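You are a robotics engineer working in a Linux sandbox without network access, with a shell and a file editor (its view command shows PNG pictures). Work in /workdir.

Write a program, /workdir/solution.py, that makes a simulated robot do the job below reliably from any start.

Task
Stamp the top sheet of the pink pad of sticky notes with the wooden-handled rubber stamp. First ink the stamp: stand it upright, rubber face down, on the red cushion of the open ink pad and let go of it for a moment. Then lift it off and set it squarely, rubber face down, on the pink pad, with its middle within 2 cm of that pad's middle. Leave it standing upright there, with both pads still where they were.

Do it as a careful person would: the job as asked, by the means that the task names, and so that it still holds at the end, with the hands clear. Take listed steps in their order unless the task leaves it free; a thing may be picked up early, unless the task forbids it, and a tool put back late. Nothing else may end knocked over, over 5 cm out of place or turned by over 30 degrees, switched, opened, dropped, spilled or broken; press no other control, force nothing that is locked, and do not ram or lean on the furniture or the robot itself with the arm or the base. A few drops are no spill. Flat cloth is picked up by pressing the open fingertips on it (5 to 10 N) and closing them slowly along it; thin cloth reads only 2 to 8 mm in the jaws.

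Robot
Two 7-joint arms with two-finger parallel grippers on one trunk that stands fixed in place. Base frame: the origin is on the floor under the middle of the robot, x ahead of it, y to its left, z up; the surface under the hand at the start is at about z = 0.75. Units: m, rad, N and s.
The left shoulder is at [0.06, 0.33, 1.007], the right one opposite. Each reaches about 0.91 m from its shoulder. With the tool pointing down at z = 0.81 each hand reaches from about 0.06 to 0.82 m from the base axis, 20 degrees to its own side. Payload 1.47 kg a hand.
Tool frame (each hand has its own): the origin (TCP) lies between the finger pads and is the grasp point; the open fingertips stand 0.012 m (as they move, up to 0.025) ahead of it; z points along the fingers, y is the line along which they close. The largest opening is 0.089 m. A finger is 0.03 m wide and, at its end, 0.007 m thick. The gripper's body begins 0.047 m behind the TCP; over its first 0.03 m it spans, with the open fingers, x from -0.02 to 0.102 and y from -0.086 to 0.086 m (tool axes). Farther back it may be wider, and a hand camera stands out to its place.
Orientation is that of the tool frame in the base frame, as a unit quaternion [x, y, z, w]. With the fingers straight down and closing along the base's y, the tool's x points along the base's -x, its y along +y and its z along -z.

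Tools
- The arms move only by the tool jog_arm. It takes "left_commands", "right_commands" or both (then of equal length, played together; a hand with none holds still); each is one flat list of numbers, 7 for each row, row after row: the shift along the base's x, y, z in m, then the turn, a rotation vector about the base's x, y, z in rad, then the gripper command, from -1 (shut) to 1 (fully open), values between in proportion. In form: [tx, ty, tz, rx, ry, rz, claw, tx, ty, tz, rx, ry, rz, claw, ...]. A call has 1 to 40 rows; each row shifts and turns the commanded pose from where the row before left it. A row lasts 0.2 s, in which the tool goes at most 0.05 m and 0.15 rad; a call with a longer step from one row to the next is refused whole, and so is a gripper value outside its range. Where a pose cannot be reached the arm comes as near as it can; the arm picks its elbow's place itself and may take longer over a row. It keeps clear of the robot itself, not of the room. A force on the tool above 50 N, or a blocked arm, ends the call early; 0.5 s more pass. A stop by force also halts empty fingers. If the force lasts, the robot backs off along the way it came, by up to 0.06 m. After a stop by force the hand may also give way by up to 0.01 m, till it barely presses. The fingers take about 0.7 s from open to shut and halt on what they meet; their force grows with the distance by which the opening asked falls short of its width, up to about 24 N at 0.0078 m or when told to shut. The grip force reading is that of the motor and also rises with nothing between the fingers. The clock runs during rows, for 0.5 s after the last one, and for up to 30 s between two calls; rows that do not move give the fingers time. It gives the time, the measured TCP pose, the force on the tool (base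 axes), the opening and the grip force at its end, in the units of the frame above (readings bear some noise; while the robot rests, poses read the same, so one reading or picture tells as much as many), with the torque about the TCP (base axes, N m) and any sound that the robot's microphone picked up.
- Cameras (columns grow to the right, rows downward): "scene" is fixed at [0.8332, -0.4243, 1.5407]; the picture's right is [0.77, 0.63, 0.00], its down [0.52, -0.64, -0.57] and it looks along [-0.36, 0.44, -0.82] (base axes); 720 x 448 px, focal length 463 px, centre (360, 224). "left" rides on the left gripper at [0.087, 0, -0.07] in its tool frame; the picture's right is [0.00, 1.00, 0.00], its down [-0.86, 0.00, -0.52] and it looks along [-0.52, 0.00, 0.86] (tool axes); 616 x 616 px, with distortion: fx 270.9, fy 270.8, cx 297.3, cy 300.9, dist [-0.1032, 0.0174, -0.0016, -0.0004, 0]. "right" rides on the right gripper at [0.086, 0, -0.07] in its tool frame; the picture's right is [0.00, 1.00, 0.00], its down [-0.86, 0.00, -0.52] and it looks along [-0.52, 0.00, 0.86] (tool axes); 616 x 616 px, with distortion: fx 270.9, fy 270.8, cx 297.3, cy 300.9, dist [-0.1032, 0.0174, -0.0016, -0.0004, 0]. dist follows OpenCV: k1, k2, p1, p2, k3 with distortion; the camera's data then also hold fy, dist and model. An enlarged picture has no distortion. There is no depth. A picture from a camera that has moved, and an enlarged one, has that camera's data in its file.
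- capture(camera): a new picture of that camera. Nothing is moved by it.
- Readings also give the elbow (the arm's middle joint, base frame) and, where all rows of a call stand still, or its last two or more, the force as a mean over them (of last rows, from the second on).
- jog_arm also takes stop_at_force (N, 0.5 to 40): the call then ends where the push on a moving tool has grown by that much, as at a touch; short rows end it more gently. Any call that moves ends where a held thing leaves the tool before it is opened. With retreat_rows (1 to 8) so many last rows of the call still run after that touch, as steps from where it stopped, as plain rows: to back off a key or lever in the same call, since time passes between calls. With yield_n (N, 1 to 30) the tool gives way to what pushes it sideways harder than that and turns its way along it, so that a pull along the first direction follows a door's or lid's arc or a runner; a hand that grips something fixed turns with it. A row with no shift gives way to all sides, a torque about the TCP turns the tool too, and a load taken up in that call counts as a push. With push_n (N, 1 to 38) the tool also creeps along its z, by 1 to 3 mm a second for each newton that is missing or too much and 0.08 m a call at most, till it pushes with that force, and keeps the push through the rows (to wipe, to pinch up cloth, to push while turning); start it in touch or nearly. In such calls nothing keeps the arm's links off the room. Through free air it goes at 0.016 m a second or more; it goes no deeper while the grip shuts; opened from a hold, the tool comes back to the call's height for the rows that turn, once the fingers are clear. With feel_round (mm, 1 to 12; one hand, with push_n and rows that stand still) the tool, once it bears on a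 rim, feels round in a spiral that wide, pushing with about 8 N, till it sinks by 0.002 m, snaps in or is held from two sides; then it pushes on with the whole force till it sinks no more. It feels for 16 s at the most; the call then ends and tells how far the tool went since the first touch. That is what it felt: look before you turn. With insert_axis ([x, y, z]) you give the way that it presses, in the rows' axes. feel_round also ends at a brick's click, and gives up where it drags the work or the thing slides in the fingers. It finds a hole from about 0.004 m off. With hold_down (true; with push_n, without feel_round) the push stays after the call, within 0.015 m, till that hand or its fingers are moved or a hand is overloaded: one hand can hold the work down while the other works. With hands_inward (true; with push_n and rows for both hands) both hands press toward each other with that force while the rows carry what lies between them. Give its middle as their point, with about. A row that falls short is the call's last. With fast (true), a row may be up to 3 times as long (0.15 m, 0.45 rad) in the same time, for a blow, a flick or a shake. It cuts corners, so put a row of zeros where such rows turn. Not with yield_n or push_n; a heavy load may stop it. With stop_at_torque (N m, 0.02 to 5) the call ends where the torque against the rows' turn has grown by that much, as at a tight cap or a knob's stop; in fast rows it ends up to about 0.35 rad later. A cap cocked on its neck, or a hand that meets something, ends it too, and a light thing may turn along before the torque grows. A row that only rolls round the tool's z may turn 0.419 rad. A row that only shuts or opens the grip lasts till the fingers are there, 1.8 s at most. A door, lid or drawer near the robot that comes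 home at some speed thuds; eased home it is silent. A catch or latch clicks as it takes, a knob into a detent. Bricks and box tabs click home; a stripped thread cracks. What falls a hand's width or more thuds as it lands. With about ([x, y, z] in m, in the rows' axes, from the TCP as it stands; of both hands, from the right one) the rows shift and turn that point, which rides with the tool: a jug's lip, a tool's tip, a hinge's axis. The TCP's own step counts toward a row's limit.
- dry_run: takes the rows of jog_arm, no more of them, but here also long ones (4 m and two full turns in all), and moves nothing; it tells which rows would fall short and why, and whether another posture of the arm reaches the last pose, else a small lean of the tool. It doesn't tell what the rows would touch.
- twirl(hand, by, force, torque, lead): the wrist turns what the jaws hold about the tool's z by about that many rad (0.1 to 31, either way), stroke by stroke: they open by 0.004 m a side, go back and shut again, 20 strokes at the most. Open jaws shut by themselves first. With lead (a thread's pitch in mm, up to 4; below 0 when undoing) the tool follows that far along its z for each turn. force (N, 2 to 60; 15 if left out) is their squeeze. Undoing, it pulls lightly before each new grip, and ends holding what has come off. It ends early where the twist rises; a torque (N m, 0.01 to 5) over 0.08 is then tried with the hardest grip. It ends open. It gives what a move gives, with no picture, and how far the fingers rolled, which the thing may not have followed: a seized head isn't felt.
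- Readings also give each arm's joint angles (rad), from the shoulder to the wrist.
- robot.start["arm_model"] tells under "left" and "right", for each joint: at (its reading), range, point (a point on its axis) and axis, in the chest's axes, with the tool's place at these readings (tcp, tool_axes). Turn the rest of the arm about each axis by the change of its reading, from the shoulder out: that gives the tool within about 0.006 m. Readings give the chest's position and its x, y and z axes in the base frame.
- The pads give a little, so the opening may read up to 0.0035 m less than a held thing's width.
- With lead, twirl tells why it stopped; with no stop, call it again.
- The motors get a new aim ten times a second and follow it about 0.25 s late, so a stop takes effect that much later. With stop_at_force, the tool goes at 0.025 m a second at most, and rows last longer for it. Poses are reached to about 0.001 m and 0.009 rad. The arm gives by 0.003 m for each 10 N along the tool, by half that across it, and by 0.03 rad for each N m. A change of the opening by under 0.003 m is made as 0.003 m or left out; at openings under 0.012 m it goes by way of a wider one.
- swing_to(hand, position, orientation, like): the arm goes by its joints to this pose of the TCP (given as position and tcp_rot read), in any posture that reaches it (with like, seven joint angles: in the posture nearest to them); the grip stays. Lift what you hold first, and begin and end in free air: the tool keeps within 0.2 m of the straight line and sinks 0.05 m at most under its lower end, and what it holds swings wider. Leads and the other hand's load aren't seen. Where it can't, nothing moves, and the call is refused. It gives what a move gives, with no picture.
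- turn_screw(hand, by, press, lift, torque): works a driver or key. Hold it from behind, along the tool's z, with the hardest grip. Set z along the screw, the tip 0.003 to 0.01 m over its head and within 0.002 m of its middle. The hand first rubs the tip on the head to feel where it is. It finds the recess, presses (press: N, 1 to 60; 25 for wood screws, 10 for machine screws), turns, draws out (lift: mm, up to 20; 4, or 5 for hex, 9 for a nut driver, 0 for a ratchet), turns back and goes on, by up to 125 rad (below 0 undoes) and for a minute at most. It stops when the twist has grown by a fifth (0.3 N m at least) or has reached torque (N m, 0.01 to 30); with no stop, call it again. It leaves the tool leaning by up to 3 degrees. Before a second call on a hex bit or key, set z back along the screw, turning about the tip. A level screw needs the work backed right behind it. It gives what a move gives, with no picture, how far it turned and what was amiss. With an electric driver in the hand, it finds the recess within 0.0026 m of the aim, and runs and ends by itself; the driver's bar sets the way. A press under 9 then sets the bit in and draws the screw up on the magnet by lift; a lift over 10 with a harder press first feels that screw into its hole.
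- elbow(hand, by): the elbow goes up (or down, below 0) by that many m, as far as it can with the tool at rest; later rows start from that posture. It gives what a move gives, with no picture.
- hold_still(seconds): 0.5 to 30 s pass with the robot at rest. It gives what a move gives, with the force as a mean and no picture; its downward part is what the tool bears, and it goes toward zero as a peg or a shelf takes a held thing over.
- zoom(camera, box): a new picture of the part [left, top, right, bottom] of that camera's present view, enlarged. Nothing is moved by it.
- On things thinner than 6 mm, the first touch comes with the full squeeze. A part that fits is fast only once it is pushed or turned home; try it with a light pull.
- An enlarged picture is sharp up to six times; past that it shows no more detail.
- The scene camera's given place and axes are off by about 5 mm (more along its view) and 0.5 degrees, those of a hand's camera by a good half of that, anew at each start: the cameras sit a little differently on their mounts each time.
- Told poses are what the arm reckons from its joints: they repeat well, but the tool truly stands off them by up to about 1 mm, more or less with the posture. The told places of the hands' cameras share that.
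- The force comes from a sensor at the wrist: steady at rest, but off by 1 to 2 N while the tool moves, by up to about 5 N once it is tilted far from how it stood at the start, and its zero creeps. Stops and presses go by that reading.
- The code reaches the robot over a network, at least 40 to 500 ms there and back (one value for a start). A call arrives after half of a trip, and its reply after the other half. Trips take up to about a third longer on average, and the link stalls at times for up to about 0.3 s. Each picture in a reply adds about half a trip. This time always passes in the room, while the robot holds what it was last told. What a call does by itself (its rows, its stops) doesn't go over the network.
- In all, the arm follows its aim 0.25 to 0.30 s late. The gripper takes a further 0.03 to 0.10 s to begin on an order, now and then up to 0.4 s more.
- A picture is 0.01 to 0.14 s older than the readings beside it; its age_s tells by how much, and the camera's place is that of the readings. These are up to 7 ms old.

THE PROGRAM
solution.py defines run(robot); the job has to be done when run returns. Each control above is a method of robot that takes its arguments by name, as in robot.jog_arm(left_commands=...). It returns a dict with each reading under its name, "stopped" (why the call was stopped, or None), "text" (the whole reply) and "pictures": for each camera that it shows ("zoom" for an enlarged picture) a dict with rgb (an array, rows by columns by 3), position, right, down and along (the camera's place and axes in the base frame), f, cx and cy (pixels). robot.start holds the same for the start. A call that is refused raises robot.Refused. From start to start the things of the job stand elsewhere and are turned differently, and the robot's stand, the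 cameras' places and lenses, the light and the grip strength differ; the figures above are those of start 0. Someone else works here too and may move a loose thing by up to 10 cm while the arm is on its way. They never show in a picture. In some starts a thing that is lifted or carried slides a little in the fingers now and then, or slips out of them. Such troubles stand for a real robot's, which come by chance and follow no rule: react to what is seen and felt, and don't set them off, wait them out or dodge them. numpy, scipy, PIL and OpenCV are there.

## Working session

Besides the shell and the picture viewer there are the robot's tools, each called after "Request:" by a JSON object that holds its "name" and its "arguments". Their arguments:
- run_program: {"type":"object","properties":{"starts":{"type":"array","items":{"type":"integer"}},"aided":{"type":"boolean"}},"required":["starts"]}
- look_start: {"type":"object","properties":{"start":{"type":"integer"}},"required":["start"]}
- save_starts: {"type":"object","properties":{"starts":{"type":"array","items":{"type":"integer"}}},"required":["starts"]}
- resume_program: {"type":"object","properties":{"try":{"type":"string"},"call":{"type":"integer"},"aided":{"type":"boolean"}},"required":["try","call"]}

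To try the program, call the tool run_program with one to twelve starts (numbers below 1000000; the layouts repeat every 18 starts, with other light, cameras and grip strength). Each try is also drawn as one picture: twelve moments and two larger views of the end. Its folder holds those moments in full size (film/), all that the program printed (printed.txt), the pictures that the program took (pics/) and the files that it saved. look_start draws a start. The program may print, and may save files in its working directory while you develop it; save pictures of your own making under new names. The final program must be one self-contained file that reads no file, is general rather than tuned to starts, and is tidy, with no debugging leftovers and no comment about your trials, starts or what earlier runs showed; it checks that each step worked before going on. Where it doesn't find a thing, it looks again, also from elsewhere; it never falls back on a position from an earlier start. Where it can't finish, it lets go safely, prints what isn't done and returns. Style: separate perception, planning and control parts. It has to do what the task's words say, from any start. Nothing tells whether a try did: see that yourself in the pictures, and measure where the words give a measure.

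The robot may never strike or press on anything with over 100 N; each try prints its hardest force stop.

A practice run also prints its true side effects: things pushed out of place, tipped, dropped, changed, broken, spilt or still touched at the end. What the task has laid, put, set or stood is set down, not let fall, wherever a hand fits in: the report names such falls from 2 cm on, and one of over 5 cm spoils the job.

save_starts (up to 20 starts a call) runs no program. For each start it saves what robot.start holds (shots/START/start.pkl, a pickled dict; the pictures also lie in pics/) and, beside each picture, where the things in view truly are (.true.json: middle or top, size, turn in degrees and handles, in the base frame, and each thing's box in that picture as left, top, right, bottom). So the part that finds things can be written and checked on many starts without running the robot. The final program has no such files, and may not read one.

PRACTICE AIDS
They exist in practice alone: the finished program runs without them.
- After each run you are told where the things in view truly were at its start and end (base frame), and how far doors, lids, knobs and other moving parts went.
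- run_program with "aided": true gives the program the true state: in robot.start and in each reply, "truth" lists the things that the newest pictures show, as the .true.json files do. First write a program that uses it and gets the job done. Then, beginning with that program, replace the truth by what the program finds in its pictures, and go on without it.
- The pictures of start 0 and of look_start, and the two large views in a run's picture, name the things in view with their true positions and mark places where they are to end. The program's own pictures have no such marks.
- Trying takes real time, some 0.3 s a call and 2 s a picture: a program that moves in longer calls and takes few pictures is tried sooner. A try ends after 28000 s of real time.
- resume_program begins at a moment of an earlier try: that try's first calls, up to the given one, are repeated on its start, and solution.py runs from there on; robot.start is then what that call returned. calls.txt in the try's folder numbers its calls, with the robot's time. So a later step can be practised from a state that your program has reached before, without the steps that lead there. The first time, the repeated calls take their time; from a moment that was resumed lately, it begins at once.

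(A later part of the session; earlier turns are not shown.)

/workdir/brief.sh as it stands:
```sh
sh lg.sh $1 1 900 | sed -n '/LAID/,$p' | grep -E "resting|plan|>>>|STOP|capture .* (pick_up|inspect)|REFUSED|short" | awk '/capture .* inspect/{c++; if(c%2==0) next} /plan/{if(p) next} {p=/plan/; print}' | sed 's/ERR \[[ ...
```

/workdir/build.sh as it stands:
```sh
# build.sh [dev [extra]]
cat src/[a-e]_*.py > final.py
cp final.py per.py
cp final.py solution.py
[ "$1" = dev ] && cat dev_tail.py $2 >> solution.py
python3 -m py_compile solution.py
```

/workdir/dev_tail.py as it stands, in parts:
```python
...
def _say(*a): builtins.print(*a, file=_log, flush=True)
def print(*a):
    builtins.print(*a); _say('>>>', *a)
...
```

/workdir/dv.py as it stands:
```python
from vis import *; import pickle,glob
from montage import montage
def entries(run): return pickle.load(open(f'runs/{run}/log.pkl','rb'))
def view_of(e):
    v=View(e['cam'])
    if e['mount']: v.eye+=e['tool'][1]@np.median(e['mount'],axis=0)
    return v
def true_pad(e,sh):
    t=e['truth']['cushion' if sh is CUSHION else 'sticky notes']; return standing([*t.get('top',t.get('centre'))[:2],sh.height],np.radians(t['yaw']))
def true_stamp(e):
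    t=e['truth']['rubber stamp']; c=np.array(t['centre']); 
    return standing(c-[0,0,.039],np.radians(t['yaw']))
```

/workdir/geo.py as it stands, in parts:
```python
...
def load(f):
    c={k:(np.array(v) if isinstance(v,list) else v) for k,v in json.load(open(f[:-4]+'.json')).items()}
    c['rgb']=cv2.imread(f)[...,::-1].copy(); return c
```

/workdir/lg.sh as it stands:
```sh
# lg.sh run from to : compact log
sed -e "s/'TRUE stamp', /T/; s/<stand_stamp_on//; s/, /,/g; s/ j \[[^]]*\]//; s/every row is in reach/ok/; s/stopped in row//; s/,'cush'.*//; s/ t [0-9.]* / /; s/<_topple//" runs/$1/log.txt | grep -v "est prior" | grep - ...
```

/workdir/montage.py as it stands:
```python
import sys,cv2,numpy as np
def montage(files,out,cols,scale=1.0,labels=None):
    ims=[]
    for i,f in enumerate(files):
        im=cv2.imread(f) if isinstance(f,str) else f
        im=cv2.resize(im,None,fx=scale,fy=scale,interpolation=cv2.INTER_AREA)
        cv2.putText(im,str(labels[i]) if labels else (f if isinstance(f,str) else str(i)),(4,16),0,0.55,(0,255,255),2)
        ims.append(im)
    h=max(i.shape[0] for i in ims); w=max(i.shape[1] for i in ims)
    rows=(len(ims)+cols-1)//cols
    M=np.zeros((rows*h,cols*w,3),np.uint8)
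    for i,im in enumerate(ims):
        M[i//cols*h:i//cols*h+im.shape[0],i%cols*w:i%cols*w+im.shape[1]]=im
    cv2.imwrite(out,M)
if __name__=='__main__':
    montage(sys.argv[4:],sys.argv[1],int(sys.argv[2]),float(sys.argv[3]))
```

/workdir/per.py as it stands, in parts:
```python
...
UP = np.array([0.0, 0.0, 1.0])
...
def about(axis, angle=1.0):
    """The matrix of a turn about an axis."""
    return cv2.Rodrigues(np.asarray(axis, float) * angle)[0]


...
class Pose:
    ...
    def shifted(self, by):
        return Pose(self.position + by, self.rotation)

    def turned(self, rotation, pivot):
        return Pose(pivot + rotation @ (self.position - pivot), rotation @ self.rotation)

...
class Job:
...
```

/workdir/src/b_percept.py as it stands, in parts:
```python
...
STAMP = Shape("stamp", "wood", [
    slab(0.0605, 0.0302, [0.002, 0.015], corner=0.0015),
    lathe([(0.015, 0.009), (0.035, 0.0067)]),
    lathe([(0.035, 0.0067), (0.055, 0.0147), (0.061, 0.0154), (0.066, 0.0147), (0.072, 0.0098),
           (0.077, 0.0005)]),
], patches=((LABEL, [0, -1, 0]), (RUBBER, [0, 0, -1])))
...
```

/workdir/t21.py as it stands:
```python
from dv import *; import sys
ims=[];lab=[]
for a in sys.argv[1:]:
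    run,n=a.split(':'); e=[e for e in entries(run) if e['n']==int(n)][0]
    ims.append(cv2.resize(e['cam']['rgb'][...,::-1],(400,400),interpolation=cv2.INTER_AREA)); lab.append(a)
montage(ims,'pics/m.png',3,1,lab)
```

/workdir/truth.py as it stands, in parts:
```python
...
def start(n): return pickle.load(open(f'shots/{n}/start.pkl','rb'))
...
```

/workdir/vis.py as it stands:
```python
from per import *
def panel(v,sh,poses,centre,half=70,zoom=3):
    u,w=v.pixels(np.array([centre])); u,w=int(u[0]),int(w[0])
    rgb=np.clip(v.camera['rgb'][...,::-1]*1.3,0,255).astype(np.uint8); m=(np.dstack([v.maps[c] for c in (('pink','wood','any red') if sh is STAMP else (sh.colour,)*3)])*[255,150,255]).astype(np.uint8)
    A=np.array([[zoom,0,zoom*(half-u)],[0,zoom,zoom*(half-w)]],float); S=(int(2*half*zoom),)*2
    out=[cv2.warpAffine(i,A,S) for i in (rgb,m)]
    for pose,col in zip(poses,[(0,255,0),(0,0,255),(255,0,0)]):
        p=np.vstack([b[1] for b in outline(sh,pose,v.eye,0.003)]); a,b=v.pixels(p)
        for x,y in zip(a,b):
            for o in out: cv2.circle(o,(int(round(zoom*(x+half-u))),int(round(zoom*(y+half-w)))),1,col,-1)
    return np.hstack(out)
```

```bash
cd /workdir && python3 - <<'E'
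from dv import *
for e in entries('016_start213'):
    t=e['truth']; print(e['n'],e['tag'][:22],t['marker pen']['centre'],t['marker pen']['yaw'],t['rubber stamp']['centre'],t['rubber stamp']['tilt'],e['tool'][0].round(3))
E
sh brief.sh 016_start213 | cut -c1-130; python3 -c "
import pickle;print(pickle.load(open('/workdir/runs/016_start213/log.pkl','rb'))[0]['truth']['marker pen'])"
```

```text
5 hover_over_stamp<pick_ [0.515, -0.285, 0.759] -86.0 [0.566, -0.323, 0.789] 0 [ 0.552 -0.317  0.893]
9 stamp_at_fingers<pick_ [0.515, -0.285, 0.759] -86.0 [0.566, -0.323, 0.789] 0 [ 0.567 -0.323  0.814]
14 check_hold<hover_over [0.515, -0.285, 0.759] -86.0 [0.518, 0.043, 0.833] 0 [0.518 0.042 0.858]
18 check_hold<put_on [0.515, -0.285, 0.759] -86.0 [0.52, 0.047, 0.804] 3 [0.52  0.045 0.828]
21 check_standing<stand_s [0.515, -0.285, 0.759] -86.0 [0.521, 0.047, 0.803] 0 [0.528 0.056 0.905]
26 hover_over_stamp<pick_ [0.515, -0.285, 0.759] -86.0 [0.521, 0.047, 0.803] 0 [0.447 0.049 0.861]
30 stamp_at_fingers<pick_ [0.515, -0.285, 0.759] -86.0 [0.521, 0.047, 0.803] 0 [0.52  0.05  0.826]
39 inspect<stand_stamp_on [0.515, -0.285, 0.759] -86.0 [0.607, -0.285, 0.772] 108 [ 0.582 -0.277  0.9  ]
41 inspect<stand_stamp_on [0.515, -0.285, 0.759] -86.0 [0.607, -0.285, 0.772] 108 [ 0.58  -0.396  0.9  ]
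46 hover_over_stamp<pick_ [0.515, -0.285, 0.759] -86.0 [0.607, -0.285, 0.772] 108 [ 0.572 -0.187  0.81 ]
51 stamp_at_fingers<pick_ [0.515, -0.285, 0.759] -86.0 [0.607, -0.285, 0.772] 108 [ 0.6   -0.254  0.775]
60 inspect<stand_stamp_on [0.491, -0.291, 0.758] -71.0 [0.533, -0.264, 0.766] 89 [ 0.565 -0.274  0.9  ]
62 inspect<stand_stamp_on [0.491, -0.291, 0.758] -71.0 [0.533, -0.264, 0.766] 89 [ 0.565 -0.395  0.901]
67 hover_over_stamp<pick_ [0.491, -0.291, 0.758] -71.0 [0.533, -0.264, 0.766] 89 [ 0.501 -0.163  0.816]
72 stamp_at_fingers<pick_ [0.491, -0.291, 0.758] -71.0 [0.533, -0.264, 0.766] 89 [ 0.524 -0.231  0.78 ]
77 check_hold<hover_over [0.491, -0.291, 0.758] -71.0 [0.623, -0.42, 0.832] 7 [ 0.632 -0.428  0.865]
81 check_hold<put_on [0.491, -0.291, 0.758] -71.0 [0.626, -0.425, 0.802] 6 [ 0.635 -0.433  0.836]
84 check_standing<stand_s [0.491, -0.291, 0.758] -71.0 [0.626, -0.424, 0.799] 0 [ 0.65  -0.458  0.908]
>>> Trying again: laid
39 capture right inspect (T[0.607,-0.285,0.772],112.0,108,[0.599,-0.266,0.766]
 est resting stamp [0.621,-0.317,0.785] yaw -70 tilt 108 knob err [1,3,0] true tilt 108 score 0.78
 plan right heading 110 lean -65->43 wind -1.36->-2.25 slack 0.167 0.242 cost 1.56
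55 jog_a r carry_over<hover_over [0.604,-0.301,0.865] open 0.0 21.8 F [-0.1,-0.8,0.2] STOP 10 (right hand): the held thing left th
>>> Trying again: 10 (right hand): the held thing left the tool; the commanded pose is now the measured one
60 capture right inspect (T[0.533,-0.264,0.766],-166.0,89,[0.528,-0.243,0.766]
 est resting stamp [0.545,-0.298,0.765] yaw -176 tilt 85 knob err [1,3,4] true tilt 89 score 0.74
 plan right heading 110 lean -65->20 wind -1.43->-0.64 slack 0.211 0.078 cost 0.69
79 jog_a r put_on [0.635,-0.432,0.836] open 0.0308 27.8 F [0.4,0.0,0.0] STOP 9 
>>> Done: the inked stamp stands on the pink pad.
{'name': 'marker pen', 'centre': [0.515, -0.285, 0.759], 'size': [0.135, 0.02, 0.018], 'yaw': -86.0, 'tilt': 0, 'foot_top_z': [0.75, 0.768]}
```

```bash
cd /workdir && for r in 016_start217 016_start212 016_start210; do grep -E "capture" runs/$r/log.txt | tail -7 | sed "s/'TRUE stamp', //; s/'cush'.*//" | cut -c1-130; done; grep -l "Trying again: stopped" runs/0{09,13,15}*/printed.txt
```

```text
68 capture right inspect<stand_stamp_on ([0.642, -0.117, 0.799], 48.0, 0, [0.642, -0.117, 0.821], 
70 capture right inspect<stand_stamp_on ([0.642, -0.117, 0.799], 48.0, 0, [0.642, -0.117, 0.821], 
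75 capture right hover_over_stamp<pick_up ([0.642, -0.117, 0.799], 48.0, 0, [0.642, -0.117, 0.821], 
79 capture right stamp_at_fingers<pick_up ([0.642, -0.117, 0.799], 48.0, 0, [0.642, -0.117, 0.821], 
84 capture right check_hold<hover_over ([0.647, -0.118, 0.832], 38.0, 0, [0.647, -0.118, 0.854], 
88 capture right check_hold<put_on ([0.644, -0.117, 0.801], 43.0, 7, [0.646, -0.118, 0.823], 
91 capture right check_standing<stand_stamp_on ([0.643, -0.115, 0.799], 43.0, 0, [0.643, -0.115, 0.821], 
129 capture right inspect<stand_stamp_on ([0.666, -0.064, 0.789], 30.0, 0, [0.666, -0.064, 0.811], 
131 capture right inspect<stand_stamp_on ([0.666, -0.064, 0.789], 30.0, 0, [0.666, -0.064, 0.811], 
136 capture right hover_over_stamp<pick_up ([0.666, -0.064, 0.789], 30.0, 0, [0.666, -0.064, 0.811], 
140 capture right stamp_at_fingers<pick_up ([0.666, -0.064, 0.789], 30.0, 0, [0.666, -0.064, 0.811], 
145 capture right check_hold<hover_over ([0.826, -0.117, 0.831], 17.0, 0, [0.826, -0.116, 0.853], 
149 capture right check_hold<put_on ([0.822, -0.121, 0.799], 19.0, 0, [0.822, -0.121, 0.821], 
152 capture right check_standing<stand_stamp_on ([0.822, -0.121, 0.799], 19.0, 0, [0.822, -0.121, 0.821], 
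69 capture right inspect<stand_stamp_on ([0.666, -0.065, 0.799], 74.0, 0, [0.666, -0.065, 0.821], 
71 capture right inspect<stand_stamp_on ([0.666, -0.065, 0.799], 74.0, 0, [0.666, -0.065, 0.821], 
76 capture right hover_over_stamp<pick_up ([0.666, -0.065, 0.799], 74.0, 0, [0.666, -0.065, 0.821], 
80 capture right stamp_at_fingers<pick_up ([0.666, -0.065, 0.799], 74.0, 0, [0.666, -0.065, 0.821], 
84 capture right check_hold<hover_over ([0.682, -0.068, 0.839], 75.0, 0, [0.682, -0.068, 0.861], 
89 capture right check_hold<put_on ([0.672, -0.067, 0.799], 83.0, 0, [0.672, -0.067, 0.821], 
92 capture right check_standing<stand_stamp_on ([0.673, -0.067, 0.799], 83.0, 0, [0.673, -0.067, 0.821], 
runs/013_start19/printed.txt
runs/013_start201/printed.txt
runs/013_start22/printed.txt
runs/015_start19/printed.txt
runs/015_start201/printed.txtgrep: runs/009*/printed.txt: No such file or directory
```

```bash
cd /workdir && python3 t21.py 016_start217:{84,91} 016_start210:{84,92} 016_start212:{145,152}
```

```text
(no output)
```

View /workdir/pics/m.png

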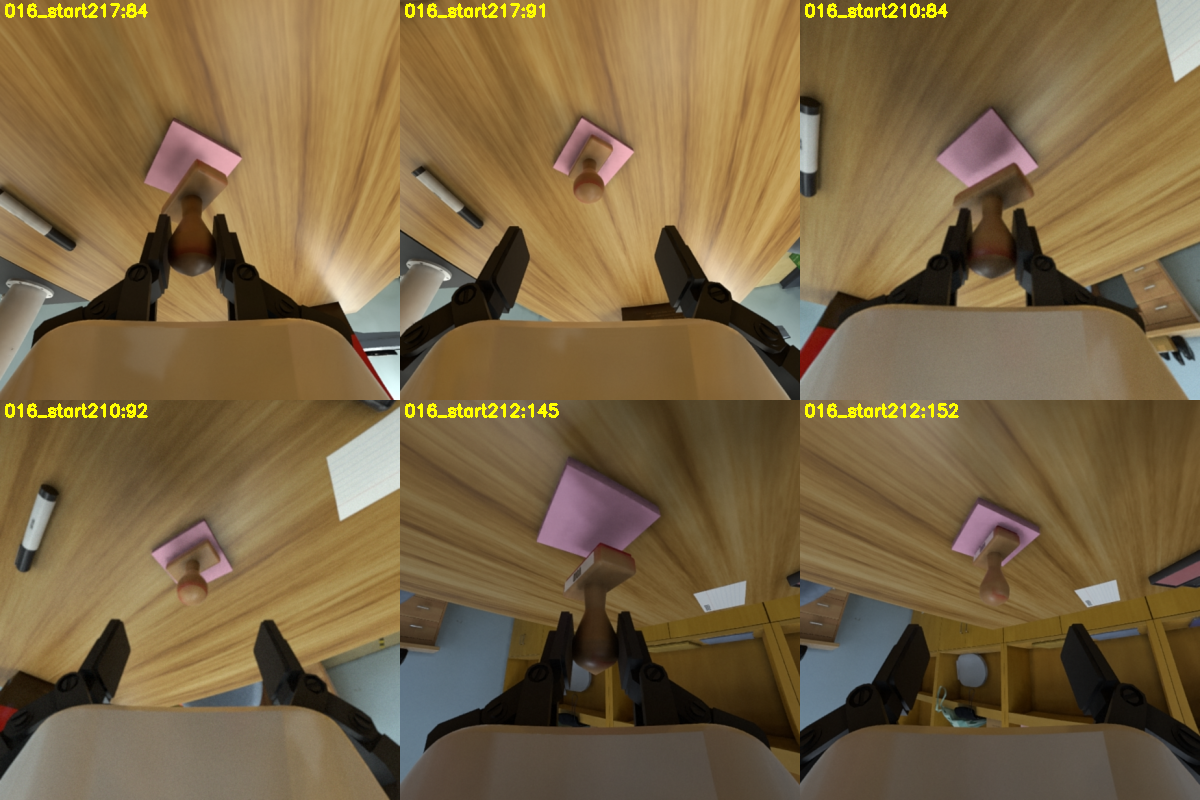

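```bash
cd /workdir && cat > dev_mislead.py <<'E'

# dev: wrong first estimates, as if things had been moved or were hidden at the start
_find = Job.find
def _bad_find(self, shape):
    if not hasattr(self, 'rng'):
        self.rng = np.random.default_rng(int(self.eyes.robot.start['pictures']['scene']['rgb'].sum())); self.seen_once = set(); self.mode = self.rng.integers(3); _say('MODE', self.mode)
    first = shape not in self.seen_once; self.seen_once.add(shape)
    if first and self.mode == 0 and shape is STAMP: self.misses = 3
    _find(self, shape)
    if first and self.mode:
        a = self.rng.random() * 6.3; d = 0.1 if self.mode == 1 else 0.22 * (self.rng.random() < .6)
        p = self.places[shape]; self.places[shape] = p.turned(about(UP, self.rng.normal(0, .4)), p.position).shifted(d * np.array([np.cos(a), np.sin(a), 0])); _say('MISLED', shape.name, d, self.places[shape].position.round(3))
Job.find = _bad_find
E
sh build.sh dev dev_mislead.py
```

```text
(no output)
```

Request:
{"name": "run_program", "arguments": {"starts": [220,221,222,223,224,225,226,227], "aided": true}}

```text
start 220: the program ran to its end; ended at 87 s after 56 calls; force stops 0; side effects: none; picture: runs/017_start220/film.png
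truly, at the start (base frame, m): rubber stamp middle [0.762, -0.101, 0.789], turned -85.0 degrees; ink pad top [0.559, 0.093, 0.764], turned 123.0 degrees; sticky notes middle [0.573, -0.458, 0.755], turned -46.0 degrees; ink pad middle [0.529, 0.073, 0.758], turned 123.0 degrees; marker pen middle [0.515, -0.25, 0.759], turned -86.0 degrees; order card middle [0.718, 0.115, 0.75], its own corners [[0.685, 0.181, 0.75], [0.676, 0.054, 0.75], [0.751, 0.049, 0.75], [0.76, 0.176, 0.75]], 100% lying open
truly, at the end (base frame, m): rubber stamp middle [0.574, -0.463, 0.799], turned -44.0 degrees; ink pad top [0.559, 0.093, 0.764], turned 123.0 degrees; sticky notes middle [0.573, -0.458, 0.755], turned -46.0 degrees; marker pen middle [0.515, -0.25, 0.759], turned -86.0 degrees; red cord middle [0.792, -0.804, 1.011]
Trying again: the stamp is not where it was seen
Done: the inked stamp stands on the pink pad.

start 221: the program ran to its end; ended at 91 s after 54 calls; force stops 0; side effects: none; picture: runs/017_start221/film.png
truly, at the start (base frame, m): rubber stamp middle [0.558, -0.025, 0.789], turned -85.0 degrees; ink pad top [0.722, -0.057, 0.764], turned -75.0 degrees; sticky notes middle [0.66, -0.431, 0.755], turned 155.0 degrees; marker pen middle [0.515, -0.272, 0.759], turned -86.0 degrees; order card middle [0.718, 0.115, 0.75], its own corners [[0.685, 0.181, 0.75], [0.676, 0.054, 0.75], [0.751, 0.049, 0.75], [0.76, 0.176, 0.75]], 100% lying open; ink pad middle [0.757, -0.047, 0.758], turned -75.0 degrees
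truly, at the end (base frame, m): rubber stamp middle [0.661, -0.43, 0.799], turned -116.0 degrees; ink pad top [0.722, -0.057, 0.764], turned -75.0 degrees; sticky notes middle [0.66, -0.431, 0.755], turned 155.0 degrees; marker pen middle [0.515, -0.272, 0.759], turned -86.0 degrees; ink pad middle [0.757, -0.047, 0.758], turned -75.0 degrees
Done: the inked stamp stands on the pink pad.

start 222: the program ran to its end; ended at 77 s after 53 calls; force stops 0; side effects: none; picture: runs/017_start222/film.png
truly, at the start (base frame, m): rubber stamp middle [0.626, -0.057, 0.789], turned -85.0 degrees; ink pad top [0.597, 0.079, 0.764], turned 64.0 degrees; sticky notes middle [0.697, -0.415, 0.755], turned 155.0 degrees; ink pad middle [0.564, 0.095, 0.758], turned 64.0 degrees; marker pen middle [0.565, -0.171, 0.759], turned -86.0 degrees; order card middle [0.768, 0.115, 0.75], its own corners [[0.735, 0.181, 0.75], [0.726, 0.054, 0.75], [0.801, 0.049, 0.75], [0.81, 0.176, 0.75]], 100% lying open
truly, at the end (base frame, m): rubber stamp middle [0.697, -0.417, 0.799], turned -117.0 degrees; ink pad top [0.597, 0.079, 0.764], turned 64.0 degrees; sticky notes middle [0.697, -0.415, 0.755], turned 155.0 degrees; marker pen middle [0.565, -0.171, 0.759], turned -86.0 degrees
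Trying again: the stamp is not where it was seen
Done: the inked stamp stands on the pink pad.

start 223: the program ran to its end; ended at 161 s after 97 calls; force stops 0; side effects: none; picture: runs/017_start223/film.png
truly, at the start (base frame, m): rubber stamp middle [0.647, 0.09, 0.789], turned -85.0 degrees; ink pad top [0.432, 0.132, 0.764], turned -90.0 degrees; sticky notes middle [0.74, -0.031, 0.755], turned 143.0 degrees; marker pen middle [0.408, -0.12, 0.759], turned -86.0 degrees; ink pad middle [0.468, 0.132, 0.758], turned -90.0 degrees
truly, at the end (base frame, m): rubber stamp middle [0.737, -0.035, 0.799], turned 141.0 degrees; ink pad top [0.432, 0.132, 0.764], turned -90.0 degrees; sticky notes middle [0.74, -0.031, 0.755], turned 143.0 degrees; order card middle [0.768, 0.115, 0.75], its own corners [[0.735, 0.181, 0.75], [0.726, 0.054, 0.75], [0.801, 0.049, 0.75], [0.81, 0.176, 0.75]], 100% lying open; marker pen middle [0.408, -0.12, 0.759], turned -86.0 degrees; ink pad middle [0.468, 0.132, 0.758], turned -90.0 degrees
Trying again: stopped in row 13 (right hand): the held thing left the tool; the commanded pose is now the measured one
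Trying again: the fallen stamp needs another grip
Done: the inked stamp stands on the pink pad.

start 224: the program ran to its end; ended at 92 s after 55 calls; force stops 0; side effects: none; picture: runs/017_start224/film.png
truly, at the start (base frame, m): rubber stamp middle [0.532, -0.088, 0.789], turned -85.0 degrees; ink pad top [0.544, 0.021, 0.764], turned 75.0 degrees; sticky notes middle [0.773, -0.27, 0.755], turned -141.0 degrees; ink pad middle [0.509, 0.031, 0.758], turned 75.0 degrees; marker pen middle [0.515, -0.275, 0.759], turned -86.0 degrees; order card middle [0.718, 0.065, 0.75], its own corners [[0.685, 0.131, 0.75], [0.676, 0.004, 0.75], [0.751, -0.001, 0.75], [0.76, 0.126, 0.75]], 100% lying open
truly, at the end (base frame, m): rubber stamp middle [0.772, -0.272, 0.799], turned -142.0 degrees; ink pad top [0.544, 0.021, 0.764], turned 75.0 degrees; sticky notes middle [0.773, -0.27, 0.755], turned -141.0 degrees; marker pen middle [0.515, -0.275, 0.759], turned -86.0 degrees; order card middle [0.718, 0.065, 0.75], its own corners [[0.685, 0.131, 0.75], [0.676, 0.004, 0.75], [0.751, -0.001, 0.75], [0.76, 0.126, 0.75]], 100% lying open; ink pad middle [0.509, 0.031, 0.758], turned 75.0 degrees
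Done: the inked stamp stands on the pink pad.

start 225: the program ran to its end; ended at 73 s after 54 calls; force stops 0; side effects: none; picture: runs/017_start225/film.png
truly, at the start (base frame, m): rubber stamp middle [0.407, 0.015, 0.789], turned -85.0 degrees; ink pad top [0.609, -0.012, 0.764], turned 51.0 degrees; sticky notes middle [0.59, -0.279, 0.755], turned 130.0 degrees; ink pad middle [0.581, 0.011, 0.758], turned 51.0 degrees; marker pen middle [0.372, -0.12, 0.759], turned -86.0 degrees; order card middle [0.768, 0.115, 0.75], its own corners [[0.735, 0.181, 0.75], [0.726, 0.054, 0.75], [0.801, 0.049, 0.75], [0.81, 0.176, 0.75]], 100% lying open
truly, at the end (base frame, m): rubber stamp middle [0.59, -0.28, 0.799], turned -141.0 degrees; ink pad top [0.609, -0.012, 0.764], turned 51.0 degrees; sticky notes middle [0.59, -0.279, 0.755], turned 130.0 degrees; marker pen middle [0.372, -0.12, 0.759], turned -86.0 degrees; ink pad middle [0.581, 0.011, 0.758], turned 51.0 degrees
Done: the inked stamp stands on the pink pad.

start 226: the program ran to its end; ended at 143 s after 67 calls; force stops 0; side effects: none; picture: runs/017_start226/film.png
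truly, at the start (base frame, m): rubber stamp middle [0.525, -0.156, 0.789], turned -85.0 degrees; ink pad top [0.752, -0.089, 0.764], turned 152.0 degrees; sticky notes middle [0.732, -0.31, 0.755], turned 176.0 degrees; marker pen middle [0.515, -0.297, 0.759], turned -86.0 degrees; order card middle [0.718, 0.115, 0.75], its own corners [[0.685, 0.181, 0.75], [0.676, 0.054, 0.75], [0.751, 0.049, 0.75], [0.76, 0.176, 0.75]], 100% lying open; ink pad middle [0.735, -0.121, 0.758], turned 152.0 degrees
truly, at the end (base frame, m): rubber stamp middle [0.732, -0.306, 0.799], turned -94.0 degrees; ink pad top [0.752, -0.089, 0.764], turned 152.0 degrees; sticky notes middle [0.732, -0.31, 0.755], turned 176.0 degrees; ink pad middle [0.735, -0.121, 0.758], turned 152.0 degrees; marker pen middle [0.515, -0.297, 0.759], turned -86.0 degrees
Trying again: the stamp is not where it was seen
Trying again: the stamp is not near its last place
Done: the inked stamp stands on the pink pad.

start 227: the program ran to its end; ended at 79 s after 54 calls; force stops 0; side effects: none; picture: runs/017_start227/film.png
truly, at the start (base frame, m): rubber stamp middle [0.62, -0.12, 0.789], turned -85.0 degrees; ink pad top [0.508, 0.199, 0.764], turned -173.0 degrees; sticky notes middle [0.587, -0.221, 0.755], turned 113.0 degrees; ink pad middle [0.513, 0.163, 0.758], turned -173.0 degrees; marker pen middle [0.465, -0.124, 0.759], turned -86.0 degrees; order card middle [0.668, 0.165, 0.75], its own corners [[0.635, 0.231, 0.75], [0.626, 0.104, 0.75], [0.701, 0.099, 0.75], [0.71, 0.226, 0.75]], 100% lying open
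truly, at the end (base frame, m): rubber stamp middle [0.589, -0.224, 0.799], turned -157.0 degrees; ink pad top [0.508, 0.199, 0.764], turned -173.0 degrees; sticky notes middle [0.587, -0.221, 0.755], turned 113.0 degrees; marker pen middle [0.465, -0.124, 0.759], turned -86.0 degrees; ink pad middle [0.513, 0.163, 0.758], turned -173.0 degrees
Done: the inked stamp stands on the pink pad.
```

```bash
cd /workdir && for s in 220 221 222 223 224 225 226 227; do echo $s $(grep -E "^MODE|^MISLED" runs/017_start$s/log.txt | sed 's/\[.*//' | tr '\n' ' '); done; python3 summ.py '017_*' | cut -c1-200; sh build.sh; awk '{ if (length($0)>110) print FILENAME": "FNR": "length($0) }' final.py; python3 -m pyflakes final.py 2>&1 | head; python3 - <<'E'
import re,ast
s=open('/workdir/final.py').read(); t=ast.parse(s)
names=[n.name for n in ast.walk(t) if isinstance(n,(ast.FunctionDef,ast.ClassDef))]+[x.id for n in t.body if isinstance(n,ast.Assign) for tt in n.targets for x in ast.walk(tt) if isinstance(x,ast.Name)]
print([n for n in names if len(re.findall(r'\b'+n+r'\b',s))<2], len(s.split('\n')))
E
```

```text
220 MODE 1 MISLED ink cushion 0.1 MISLED pink pad 0.1 MISLED stamp 0.1
221 MODE 0
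222 MODE 1 MISLED ink cushion 0.1 MISLED pink pad 0.1 MISLED stamp 0.1
223 MODE 0
224 MODE 0
225 MODE 0
226 MODE 2 MISLED ink cushion 0.0 MISLED pink pad 0.0 MISLED stamp 0.22
227 MODE 0
017_start220 set ['2/0°', '5/2°'] held tilt 3 [] ['the stamp is not where it was seen'] [] BIG 
017_start221 set ['1/0°', '1/1°'] held tilt 0 [] [] [] BIG 
017_start222 set ['1/1°', '2/2°'] held tilt 0 [] ['the stamp is not where it was seen'] [] BIG 
017_start223 set ['1/1°', '5/2°'] held tilt 5 [] ['stopped in row 13 (right hand): the held t', 'the fallen stamp needs another grip'] [] BIG ['locate10 staERR [-6, -8, 0] -17 score 0.88/0.89']
017_start224 set ['1/1°', '2/1°'] held tilt 7 [] [] [] BIG ['locate10 staERR [-10, -10, 0] 0 score 0.86/0.91']
017_start225 set ['2/0°', '1/1°'] held tilt 4 [] [] [] BIG 
017_start226 set ['2/0°', '4/0°'] held tilt 0 [] ['the stamp is not where it was seen', 'the stamp is not near its last place'] [] BIG 
017_start227 set ['3/1°', '3/0°'] held tilt 0 [] [] [] BIG 
python3.13: No module named pyflakes
['run', '__matmul__'] 1115
```

```bash
cd /workdir && sed -i "s/self.mode = self.rng.integers(3)/self.mode = 1/; s/if first and self.mode:/if first and shape is not STAMP:/; s/d = 0.1 if self.mode == 1 else .*/d = self.rng.choice([.1, .1, .2])/" dev_mislead.py && sh build.sh dev dev_mislead.py
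```

```text
(no output)
```

Request:
{"name": "run_program", "arguments": {"starts": [228,229,230,231,232,233], "aided": true}}

```text
start 228: the program ran to its end; ended at 286 s after 153 calls; force stops 0; side effects: stamp tipped; picture: runs/018_start228/film.png
truly, at the start (base frame, m): rubber stamp middle [0.632, -0.228, 0.789], turned -85.0 degrees; ink pad top [0.553, 0.136, 0.764], turned -57.0 degrees; sticky notes middle [0.677, -0.07, 0.755], turned -99.0 degrees; ink pad middle [0.583, 0.156, 0.758], turned -57.0 degrees; marker pen middle [0.515, -0.192, 0.759], turned -86.0 degrees; order card middle [0.718, 0.165, 0.75], its own corners [[0.685, 0.231, 0.75], [0.676, 0.104, 0.75], [0.751, 0.099, 0.75], [0.76, 0.226, 0.75]], 100% lying open
truly, at the end (base frame, m): rubber stamp middle [0.533, -0.271, 0.766], turned -53.0 degrees; ink pad top [0.553, 0.136, 0.764], turned -57.0 degrees; sticky notes middle [0.677, -0.07, 0.755], turned -99.0 degrees; marker pen middle [0.508, -0.19, 0.759], turned -99.0 degrees
Trying again: stopped in row 1 (right hand): the held thing left the tool; the commanded pose is now the measured one
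Trying again: stopped in row 6 (right hand): the held thing left the tool; the commanded pose is now the measured one
Trying again: the fingers met something on their way to the knob
Trying again: the fingers met something on their way to the knob
Trying again: the fingers met something on their way to the knob
Trying again: the fingers met something on their way to the knob
Trying again: the fingers met something on their way to the knob
Trying again: the stamp is not where it was seen
Trying again: the fingers met something on their way to the knob
Trying again: the fingers met something on their way to the knob
Not done: the stamp was not stood on the ink cushion or the pink pad, as 10 attempts failed.

start 229: the program ran to its end; ended at 119 s after 67 calls; force stops 0; side effects: none; picture: runs/018_start229/film.png
truly, at the start (base frame, m): rubber stamp middle [0.513, -0.055, 0.789], turned -85.0 degrees; ink pad top [0.601, 0.059, 0.764], turned 9.0 degrees; sticky notes middle [0.689, -0.281, 0.755], turned 52.0 degrees; ink pad middle [0.595, 0.095, 0.758], turned 9.0 degrees; marker pen middle [0.459, -0.07, 0.759], turned -86.0 degrees; order card middle [0.718, 0.165, 0.75], its own corners [[0.685, 0.231, 0.75], [0.676, 0.104, 0.75], [0.751, 0.099, 0.75], [0.76, 0.226, 0.75]], 100% lying open
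truly, at the end (base frame, m): rubber stamp middle [0.687, -0.281, 0.799], turned -35.0 degrees; ink pad top [0.601, 0.059, 0.764], turned 9.0 degrees; sticky notes middle [0.689, -0.281, 0.755], turned 52.0 degrees; marker pen middle [0.459, -0.07, 0.759], turned -86.0 degrees; ink pad middle [0.595, 0.095, 0.758], turned 9.0 degrees
Done: the inked stamp stands on the pink pad.

start 230: the program ran to its end; ended at 115 s after 75 calls; force stops 0; side effects: none; picture: runs/018_start230/film.png
truly, at the start (base frame, m): rubber stamp middle [0.668, -0.13, 0.789], turned -85.0 degrees; ink pad top [0.612, 0.13, 0.764], turned 36.0 degrees; sticky notes middle [0.82, -0.125, 0.755], turned -72.0 degrees; ink pad middle [0.59, 0.159, 0.758], turned 36.0 degrees; marker pen middle [0.565, -0.162, 0.759], turned -86.0 degrees; order card middle [0.768, 0.165, 0.75], its own corners [[0.735, 0.231, 0.75], [0.726, 0.104, 0.75], [0.801, 0.099, 0.75], [0.81, 0.226, 0.75]], 100% lying open
truly, at the end (base frame, m): rubber stamp middle [0.824, -0.127, 0.799], turned -162.0 degrees; ink pad top [0.612, 0.13, 0.764], turned 36.0 degrees; sticky notes middle [0.82, -0.125, 0.755], turned -72.0 degrees; marker pen middle [0.565, -0.162, 0.759], turned -86.0 degrees; order card middle [0.768, 0.165, 0.75], its own corners [[0.735, 0.231, 0.75], [0.726, 0.104, 0.75], [0.801, 0.099, 0.75], [0.81, 0.226, 0.75]], 100% lying open; ink pad middle [0.59, 0.159, 0.758], turned 36.0 degrees
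Trying again: the pink pad is out of reach with this grip
Done: the inked stamp stands on the pink pad.

start 231: the program ran to its end; ended at 75 s after 51 calls; force stops 0; side effects: none; picture: runs/018_start231/film.png
truly, at the start (base frame, m): rubber stamp middle [0.566, -0.323, 0.789], turned -85.0 degrees; ink pad top [0.521, 0.046, 0.764], turned -177.0 degrees; sticky notes middle [0.624, -0.423, 0.755], turned 42.0 degrees; ink pad middle [0.523, 0.01, 0.758], turned -177.0 degrees; order card middle [0.718, 0.065, 0.75], its own corners [[0.685, 0.131, 0.75], [0.676, 0.004, 0.75], [0.751, -0.001, 0.75], [0.76, 0.126, 0.75]], 100% lying open; marker pen middle [0.515, -0.285, 0.759], turned -86.0 degrees
truly, at the end (base frame, m): rubber stamp middle [0.624, -0.422, 0.799], turned 41.0 degrees; ink pad top [0.521, 0.046, 0.764], turned -177.0 degrees; sticky notes middle [0.624, -0.423, 0.755], turned 42.0 degrees; marker pen middle [0.515, -0.285, 0.759], turned -86.0 degrees
Done: the inked stamp stands on the pink pad.

start 232: the program ran to its end; ended at 78 s after 50 calls; force stops 0; side effects: none; picture: runs/018_start232/film.png
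truly, at the start (base frame, m): rubber stamp middle [0.676, 0.076, 0.789], turned -85.0 degrees; ink pad top [0.559, 0.132, 0.764], turned -6.0 degrees; sticky notes middle [0.604, -0.144, 0.755], turned 101.0 degrees; marker pen middle [0.442, -0.07, 0.759], turned -86.0 degrees; ink pad middle [0.563, 0.168, 0.758], turned -6.0 degrees; order card middle [0.768, 0.165, 0.75], its own corners [[0.735, 0.231, 0.75], [0.726, 0.104, 0.75], [0.801, 0.099, 0.75], [0.81, 0.226, 0.75]], 100% lying open
truly, at the end (base frame, m): rubber stamp middle [0.604, -0.143, 0.799], turned 11.0 degrees; ink pad top [0.559, 0.132, 0.764], turned -6.0 degrees; sticky notes middle [0.604, -0.144, 0.755], turned 101.0 degrees; marker pen middle [0.442, -0.07, 0.759], turned -86.0 degrees; ink pad middle [0.563, 0.168, 0.758], turned -6.0 degrees; order card middle [0.768, 0.165, 0.75], its own corners [[0.735, 0.231, 0.75], [0.726, 0.104, 0.75], [0.801, 0.099, 0.75], [0.81, 0.226, 0.75]], 100% lying open
Done: the inked stamp stands on the pink pad.

start 233: the program ran to its end; ended at 86 s after 59 calls; force stops 0; side effects: none; picture: runs/018_start233/film.png
truly, at the start (base frame, m): rubber stamp middle [0.599, -0.092, 0.789], turned -85.0 degrees; ink pad top [0.535, 0.101, 0.764], turned -138.0 degrees; sticky notes middle [0.689, -0.103, 0.755], turned -81.0 degrees; ink pad middle [0.559, 0.074, 0.758], turned -138.0 degrees; marker pen middle [0.515, -0.212, 0.759], turned -86.0 degrees; order card middle [0.718, 0.065, 0.75], its own corners [[0.685, 0.131, 0.75], [0.676, 0.004, 0.75], [0.751, -0.001, 0.75], [0.76, 0.126, 0.75]], 100% lying open
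truly, at the end (base frame, m): rubber stamp middle [0.689, -0.1, 0.799], turned 9.0 degrees; ink pad top [0.535, 0.101, 0.764], turned -138.0 degrees; sticky notes middle [0.689, -0.103, 0.755], turned -81.0 degrees; marker pen middle [0.515, -0.212, 0.759], turned -86.0 degrees; order card middle [0.718, 0.065, 0.75], its own corners [[0.685, 0.131, 0.75], [0.676, 0.004, 0.75], [0.751, -0.001, 0.75], [0.76, 0.126, 0.75]], 100% lying open; ink pad middle [0.559, 0.074, 0.758], turned -138.0 degrees
Trying again: no hand reaches both the stamp and the pink pad
Done: the inked stamp stands on the pink pad.
```

```bash
cd /workdir && sh lg.sh 018_start228 1 900 | grep -E "resting|plan|>>>|STOP|capture .* (stamp_at|inspect)|REFUSED|short" | awk '/capture .* inspect/{c++; if(c%2==0) next} /plan/{if(p) next} {p=/plan/; print}' | sed 's/ERR \[[^]]*\] [-0-9]* //; s/(\(right\|left\) hand): the force on the tool changed.*//; s/  */ /g' | cut -c1-130; grep -E "capture right (hover_over_stamp|inspect)" runs/018_start228/log.txt | cut -d' ' -f1,4 | tr '\n' ' '
```

```text
 plan right heading -30 lean 10->10 wind 2.45->2.22 slack 0.175 0.269 cost 0.13
9 capture right stamp_at_fingers<pick_up (T[0.632,-0.228,0.789],-85.0,0,[0.632,-0.228,0.811]
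13 jog_a r carry_over<hover_over [0.631,-0.226,0.859] open 0.0 22.4 F [-0.1,-0.3,-0.5] STOP 1 (right hand): the held thing left th
>>> Trying again: 1 (right hand): the held thing left the tool; the commanded pose is now the measured one
18 capture right inspect (T[0.568,-0.243,0.766],-65.0,89,[0.548,-0.252,0.766]
 est resting stamp [0.601,-0.227,0.766] yaw -87 tilt 84 knob err [-2,-1,7] true tilt 89 score 0.60
 plan right heading -150 lean -65->19 wind 0.37->-0.18 slack 0.374 0.154 cost 0.44
30 capture right stamp_at_fingers<pick_up (T[0.568,-0.243,0.766],-65.0,89,[0.548,-0.252,0.766]
32 jog_a r pick_up [0.537,-0.258,0.864] open 0.0 15.8 F [-0.1,-2.3,-2.4] STOP 6 (right hand): the held thing left the tool; the co
>>> Trying again: 6 (right hand): the held thing left the tool; the commanded pose is now the measured one
37 capture right inspect (T[0.533,-0.271,0.766],-53.0,89,[0.516,-0.284,0.766]
 est resting stamp [0.563,-0.248,0.766] yaw -89 tilt 89 knob err [-2,0,1] true tilt 89 score 0.62
 plan right heading -140 lean -65->24 wind 0.61->-0.22 slack 0.387 0.132 cost 0.59
48 jog_a r pick_up [0.508,-0.291,0.79] open 0.0516 0.1 F [-0.2,-2.1,-1.8] STOP 21 
>>> Trying again: the fingers met something on their way to the knob
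53 capture right inspect (T[0.533,-0.271,0.766],-53.0,89,[0.516,-0.284,0.766]
 est resting stamp [0.563,-0.248,0.765] yaw -44 tilt 88 knob err [-2,0,1] true tilt 89 score 0.73
58 dry choose_carry<hover_over_stamp right hand would fall short: row 9,10,11 (row 9: joint 1 at its end (1 is at the shoulder); s
 plan right heading -130 lean -50->38 wind 0.79->-0.23 slack 0.366 0.074 cost 2.02
66 jog_a r pick_up [0.51,-0.29,0.783] open 0.0516 0.1 F [-0.1,-1.1,-0.9] STOP 21 
>>> Trying again: the fingers met something on their way to the knob
71 capture right inspect (T[0.533,-0.271,0.766],-53.0,89,[0.516,-0.284,0.766]
 est resting stamp [0.563,-0.248,0.768] yaw -107 tilt 86 knob err [-1,-1,6] true tilt 89 score 0.66
 plan right heading -150 lean -50->36 wind 0.43->-0.15 slack 0.401 0.070 cost 1.94
82 jog_a r pick_up [0.507,-0.29,0.792] open 0.0516 0.1 F [0.2,-1.5,-1.6] STOP 21 
>>> Trying again: the fingers met something on their way to the knob
87 capture right inspect (T[0.533,-0.271,0.766],-53.0,89,[0.516,-0.284,0.766]
 est resting stamp [0.563,-0.248,0.767] yaw -105 tilt 87 knob err [-1,-1,5] true tilt 89 score 0.69
 plan right heading -160 lean -65->21 wind 0.25->0.35 slack 0.405 0.097 cost 0.75
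98 jog_a r pick_up [0.502,-0.29,0.79] open 0.0516 0.1 F [-0.1,-3.1,-0.7] STOP 22 
>>> Trying again: the fingers met something on their way to the knob
103 capture right inspect (T[0.533,-0.271,0.766],-53.0,89,[0.516,-0.284,0.766]
 est resting stamp [0.563,-0.248,0.765] yaw -68 tilt 89 knob err [-2,0,1] true tilt 89 score 0.75
 plan right heading -140 lean 10->10 wind 0.60->0.50 slack 0.229 0.166 cost 0.10
112 jog_a r pick_up [0.518,-0.283,0.791] open 0.0516 0.2 F [0.5,-0.4,1.4] STOP 18 
>>> Trying again: the fingers met something on their way to the knob
117 capture right inspect (T[0.533,-0.271,0.766],-53.0,89,[0.516,-0.284,0.766]
 est resting stamp [0.563,-0.248,0.767] yaw -93 tilt 85 knob err [-1,-1,6] true tilt 89 score 0.66
 plan right heading -160 lean 10->10 wind 0.25->0.15 slack 0.222 0.161 cost 0.31
>>> Trying again: the stamp is not where it was seen
126 capture right inspect (T[0.533,-0.271,0.766],-53.0,89,[0.516,-0.284,0.766]
 est resting stamp [0.563,-0.248,0.767] yaw -117 tilt 88 knob err [-2,-1,3] true tilt 89 score 0.75
 plan right heading -160 lean 10->10 wind 0.25->0.15 slack 0.223 0.161 cost 0.30
135 jog_a r pick_up [0.519,-0.283,0.787] open 0.0516 0.0 F [0.8,0.2,0.0] STOP 18 
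>>> Trying again: the fingers met something on their way to the knob
140 capture right inspect (T[0.533,-0.271,0.766],-53.0,89,[0.516,-0.284,0.766]
 est resting stamp [0.563,-0.248,0.766] yaw -77 tilt 86 knob err [-2,-1,4] true tilt 89 score 0.70
 plan right heading 50 lean 10->10 wind -2.37->-2.46 slack 0.299 0.241 cost 0.47
151 jog_a r pick_up [0.514,-0.288,0.786] open 0.0516 0.1 F [0.3,-0.1,-0.2] STOP 18 
>>> Trying again: the fingers met something on their way to the knob
>>> Not done: the stamp was not stood on the ink cushion or the pink pad,as 10 attempts failed.
5 hover_over_stamp<pick_up 18 inspect<stand_stamp_on 20 inspect<stand_stamp_on 25 hover_over_stamp<pick_up 37 inspect<stand_stamp_on 39 inspect<stand_stamp_on 44 hover_over_stamp<pick_up 53 inspect<stand_stamp_on 55 inspect<stand_stamp_on 62 hover_over_stamp<pick_up 71 inspect<stand_stamp_on 73 inspect<stand_stamp_on 78 hover_over_stamp<pick_up 87 inspect<stand_stamp_on 89 inspect<stand_stamp_on 94 hover_over_stamp<pick_up 103 inspect<stand_stamp_on 105 inspect<stand_stamp_on 108 hover_over_stamp<pick_up 117 inspect<stand_stamp_on 119 inspect<stand_stamp_on 122 hover_over_stamp<pick_up 126 inspect<stand_stamp_on 128 inspect<stand_stamp_on 131 hover_over_stamp<pick_up 140 inspect<stand_stamp_on 142 inspect<stand_stamp_on 147 hover_over_stamp<pick_up 
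```

```bash
cd /workdir && python3 t21.py 018_start228:{25,30,37,39,44,108}; grep -E "^(2[5-9]|3[0-3]) " runs/018_start228/log.txt | sed 's/ j \[[^]]*\]//' | cut -c1-200
```

```text
25 capture right hover_over_stamp<pick_up ('TRUE stamp', [0.568, -0.243, 0.766], -65.0, 89, [0.548, -0.252, 0.766], 'cush', [0.553, 0.136], -57.0, 'notes', [0.677, -0.07], -99.0)
26 dry choose_carry<hover_over_stamp every row is in reach
27 jog_a r pick_up<stand_stamp_on t 50.8 [0.475, -0.295, 0.817] open 0.0888 0.1 F [-0.1, -2.2, -2.0] 
28 jog_a r pick_up<stand_stamp_on t 52.3 [0.475, -0.295, 0.817] open 0.0521 0.1 F [-0.4, -2.1, -2.4] 
29 jog_a r pick_up<stand_stamp_on t 57.6 [0.538, -0.259, 0.783] open 0.0521 0.3 F [0.2, -2.2, 0.4] 
30 capture right stamp_at_fingers<pick_up ('TRUE stamp', [0.568, -0.243, 0.766], -65.0, 89, [0.548, -0.252, 0.766], 'cush', [0.553, 0.136], -57.0, 'notes', [0.677, -0.07], -99.0)
31 jog_a r pick_up<stand_stamp_on t 59.7 [0.538, -0.259, 0.782] open 0.0312 27.7 F [-0.6, -2.0, -1.3] 
32 jog_a r pick_up<stand_stamp_on t 61.8 [0.537, -0.258, 0.864] open 0.0 15.8 F [-0.1, -2.3, -2.4] STOP stopped in row 6 (right hand): the held thing left the tool; the commanded pose is now the
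33 jog_a r free_hand<stand_stamp_on t 63.3 [0.537, -0.259, 0.97] open 0.0 15.5 F [-0.5, -2.1, -2.2] 
```

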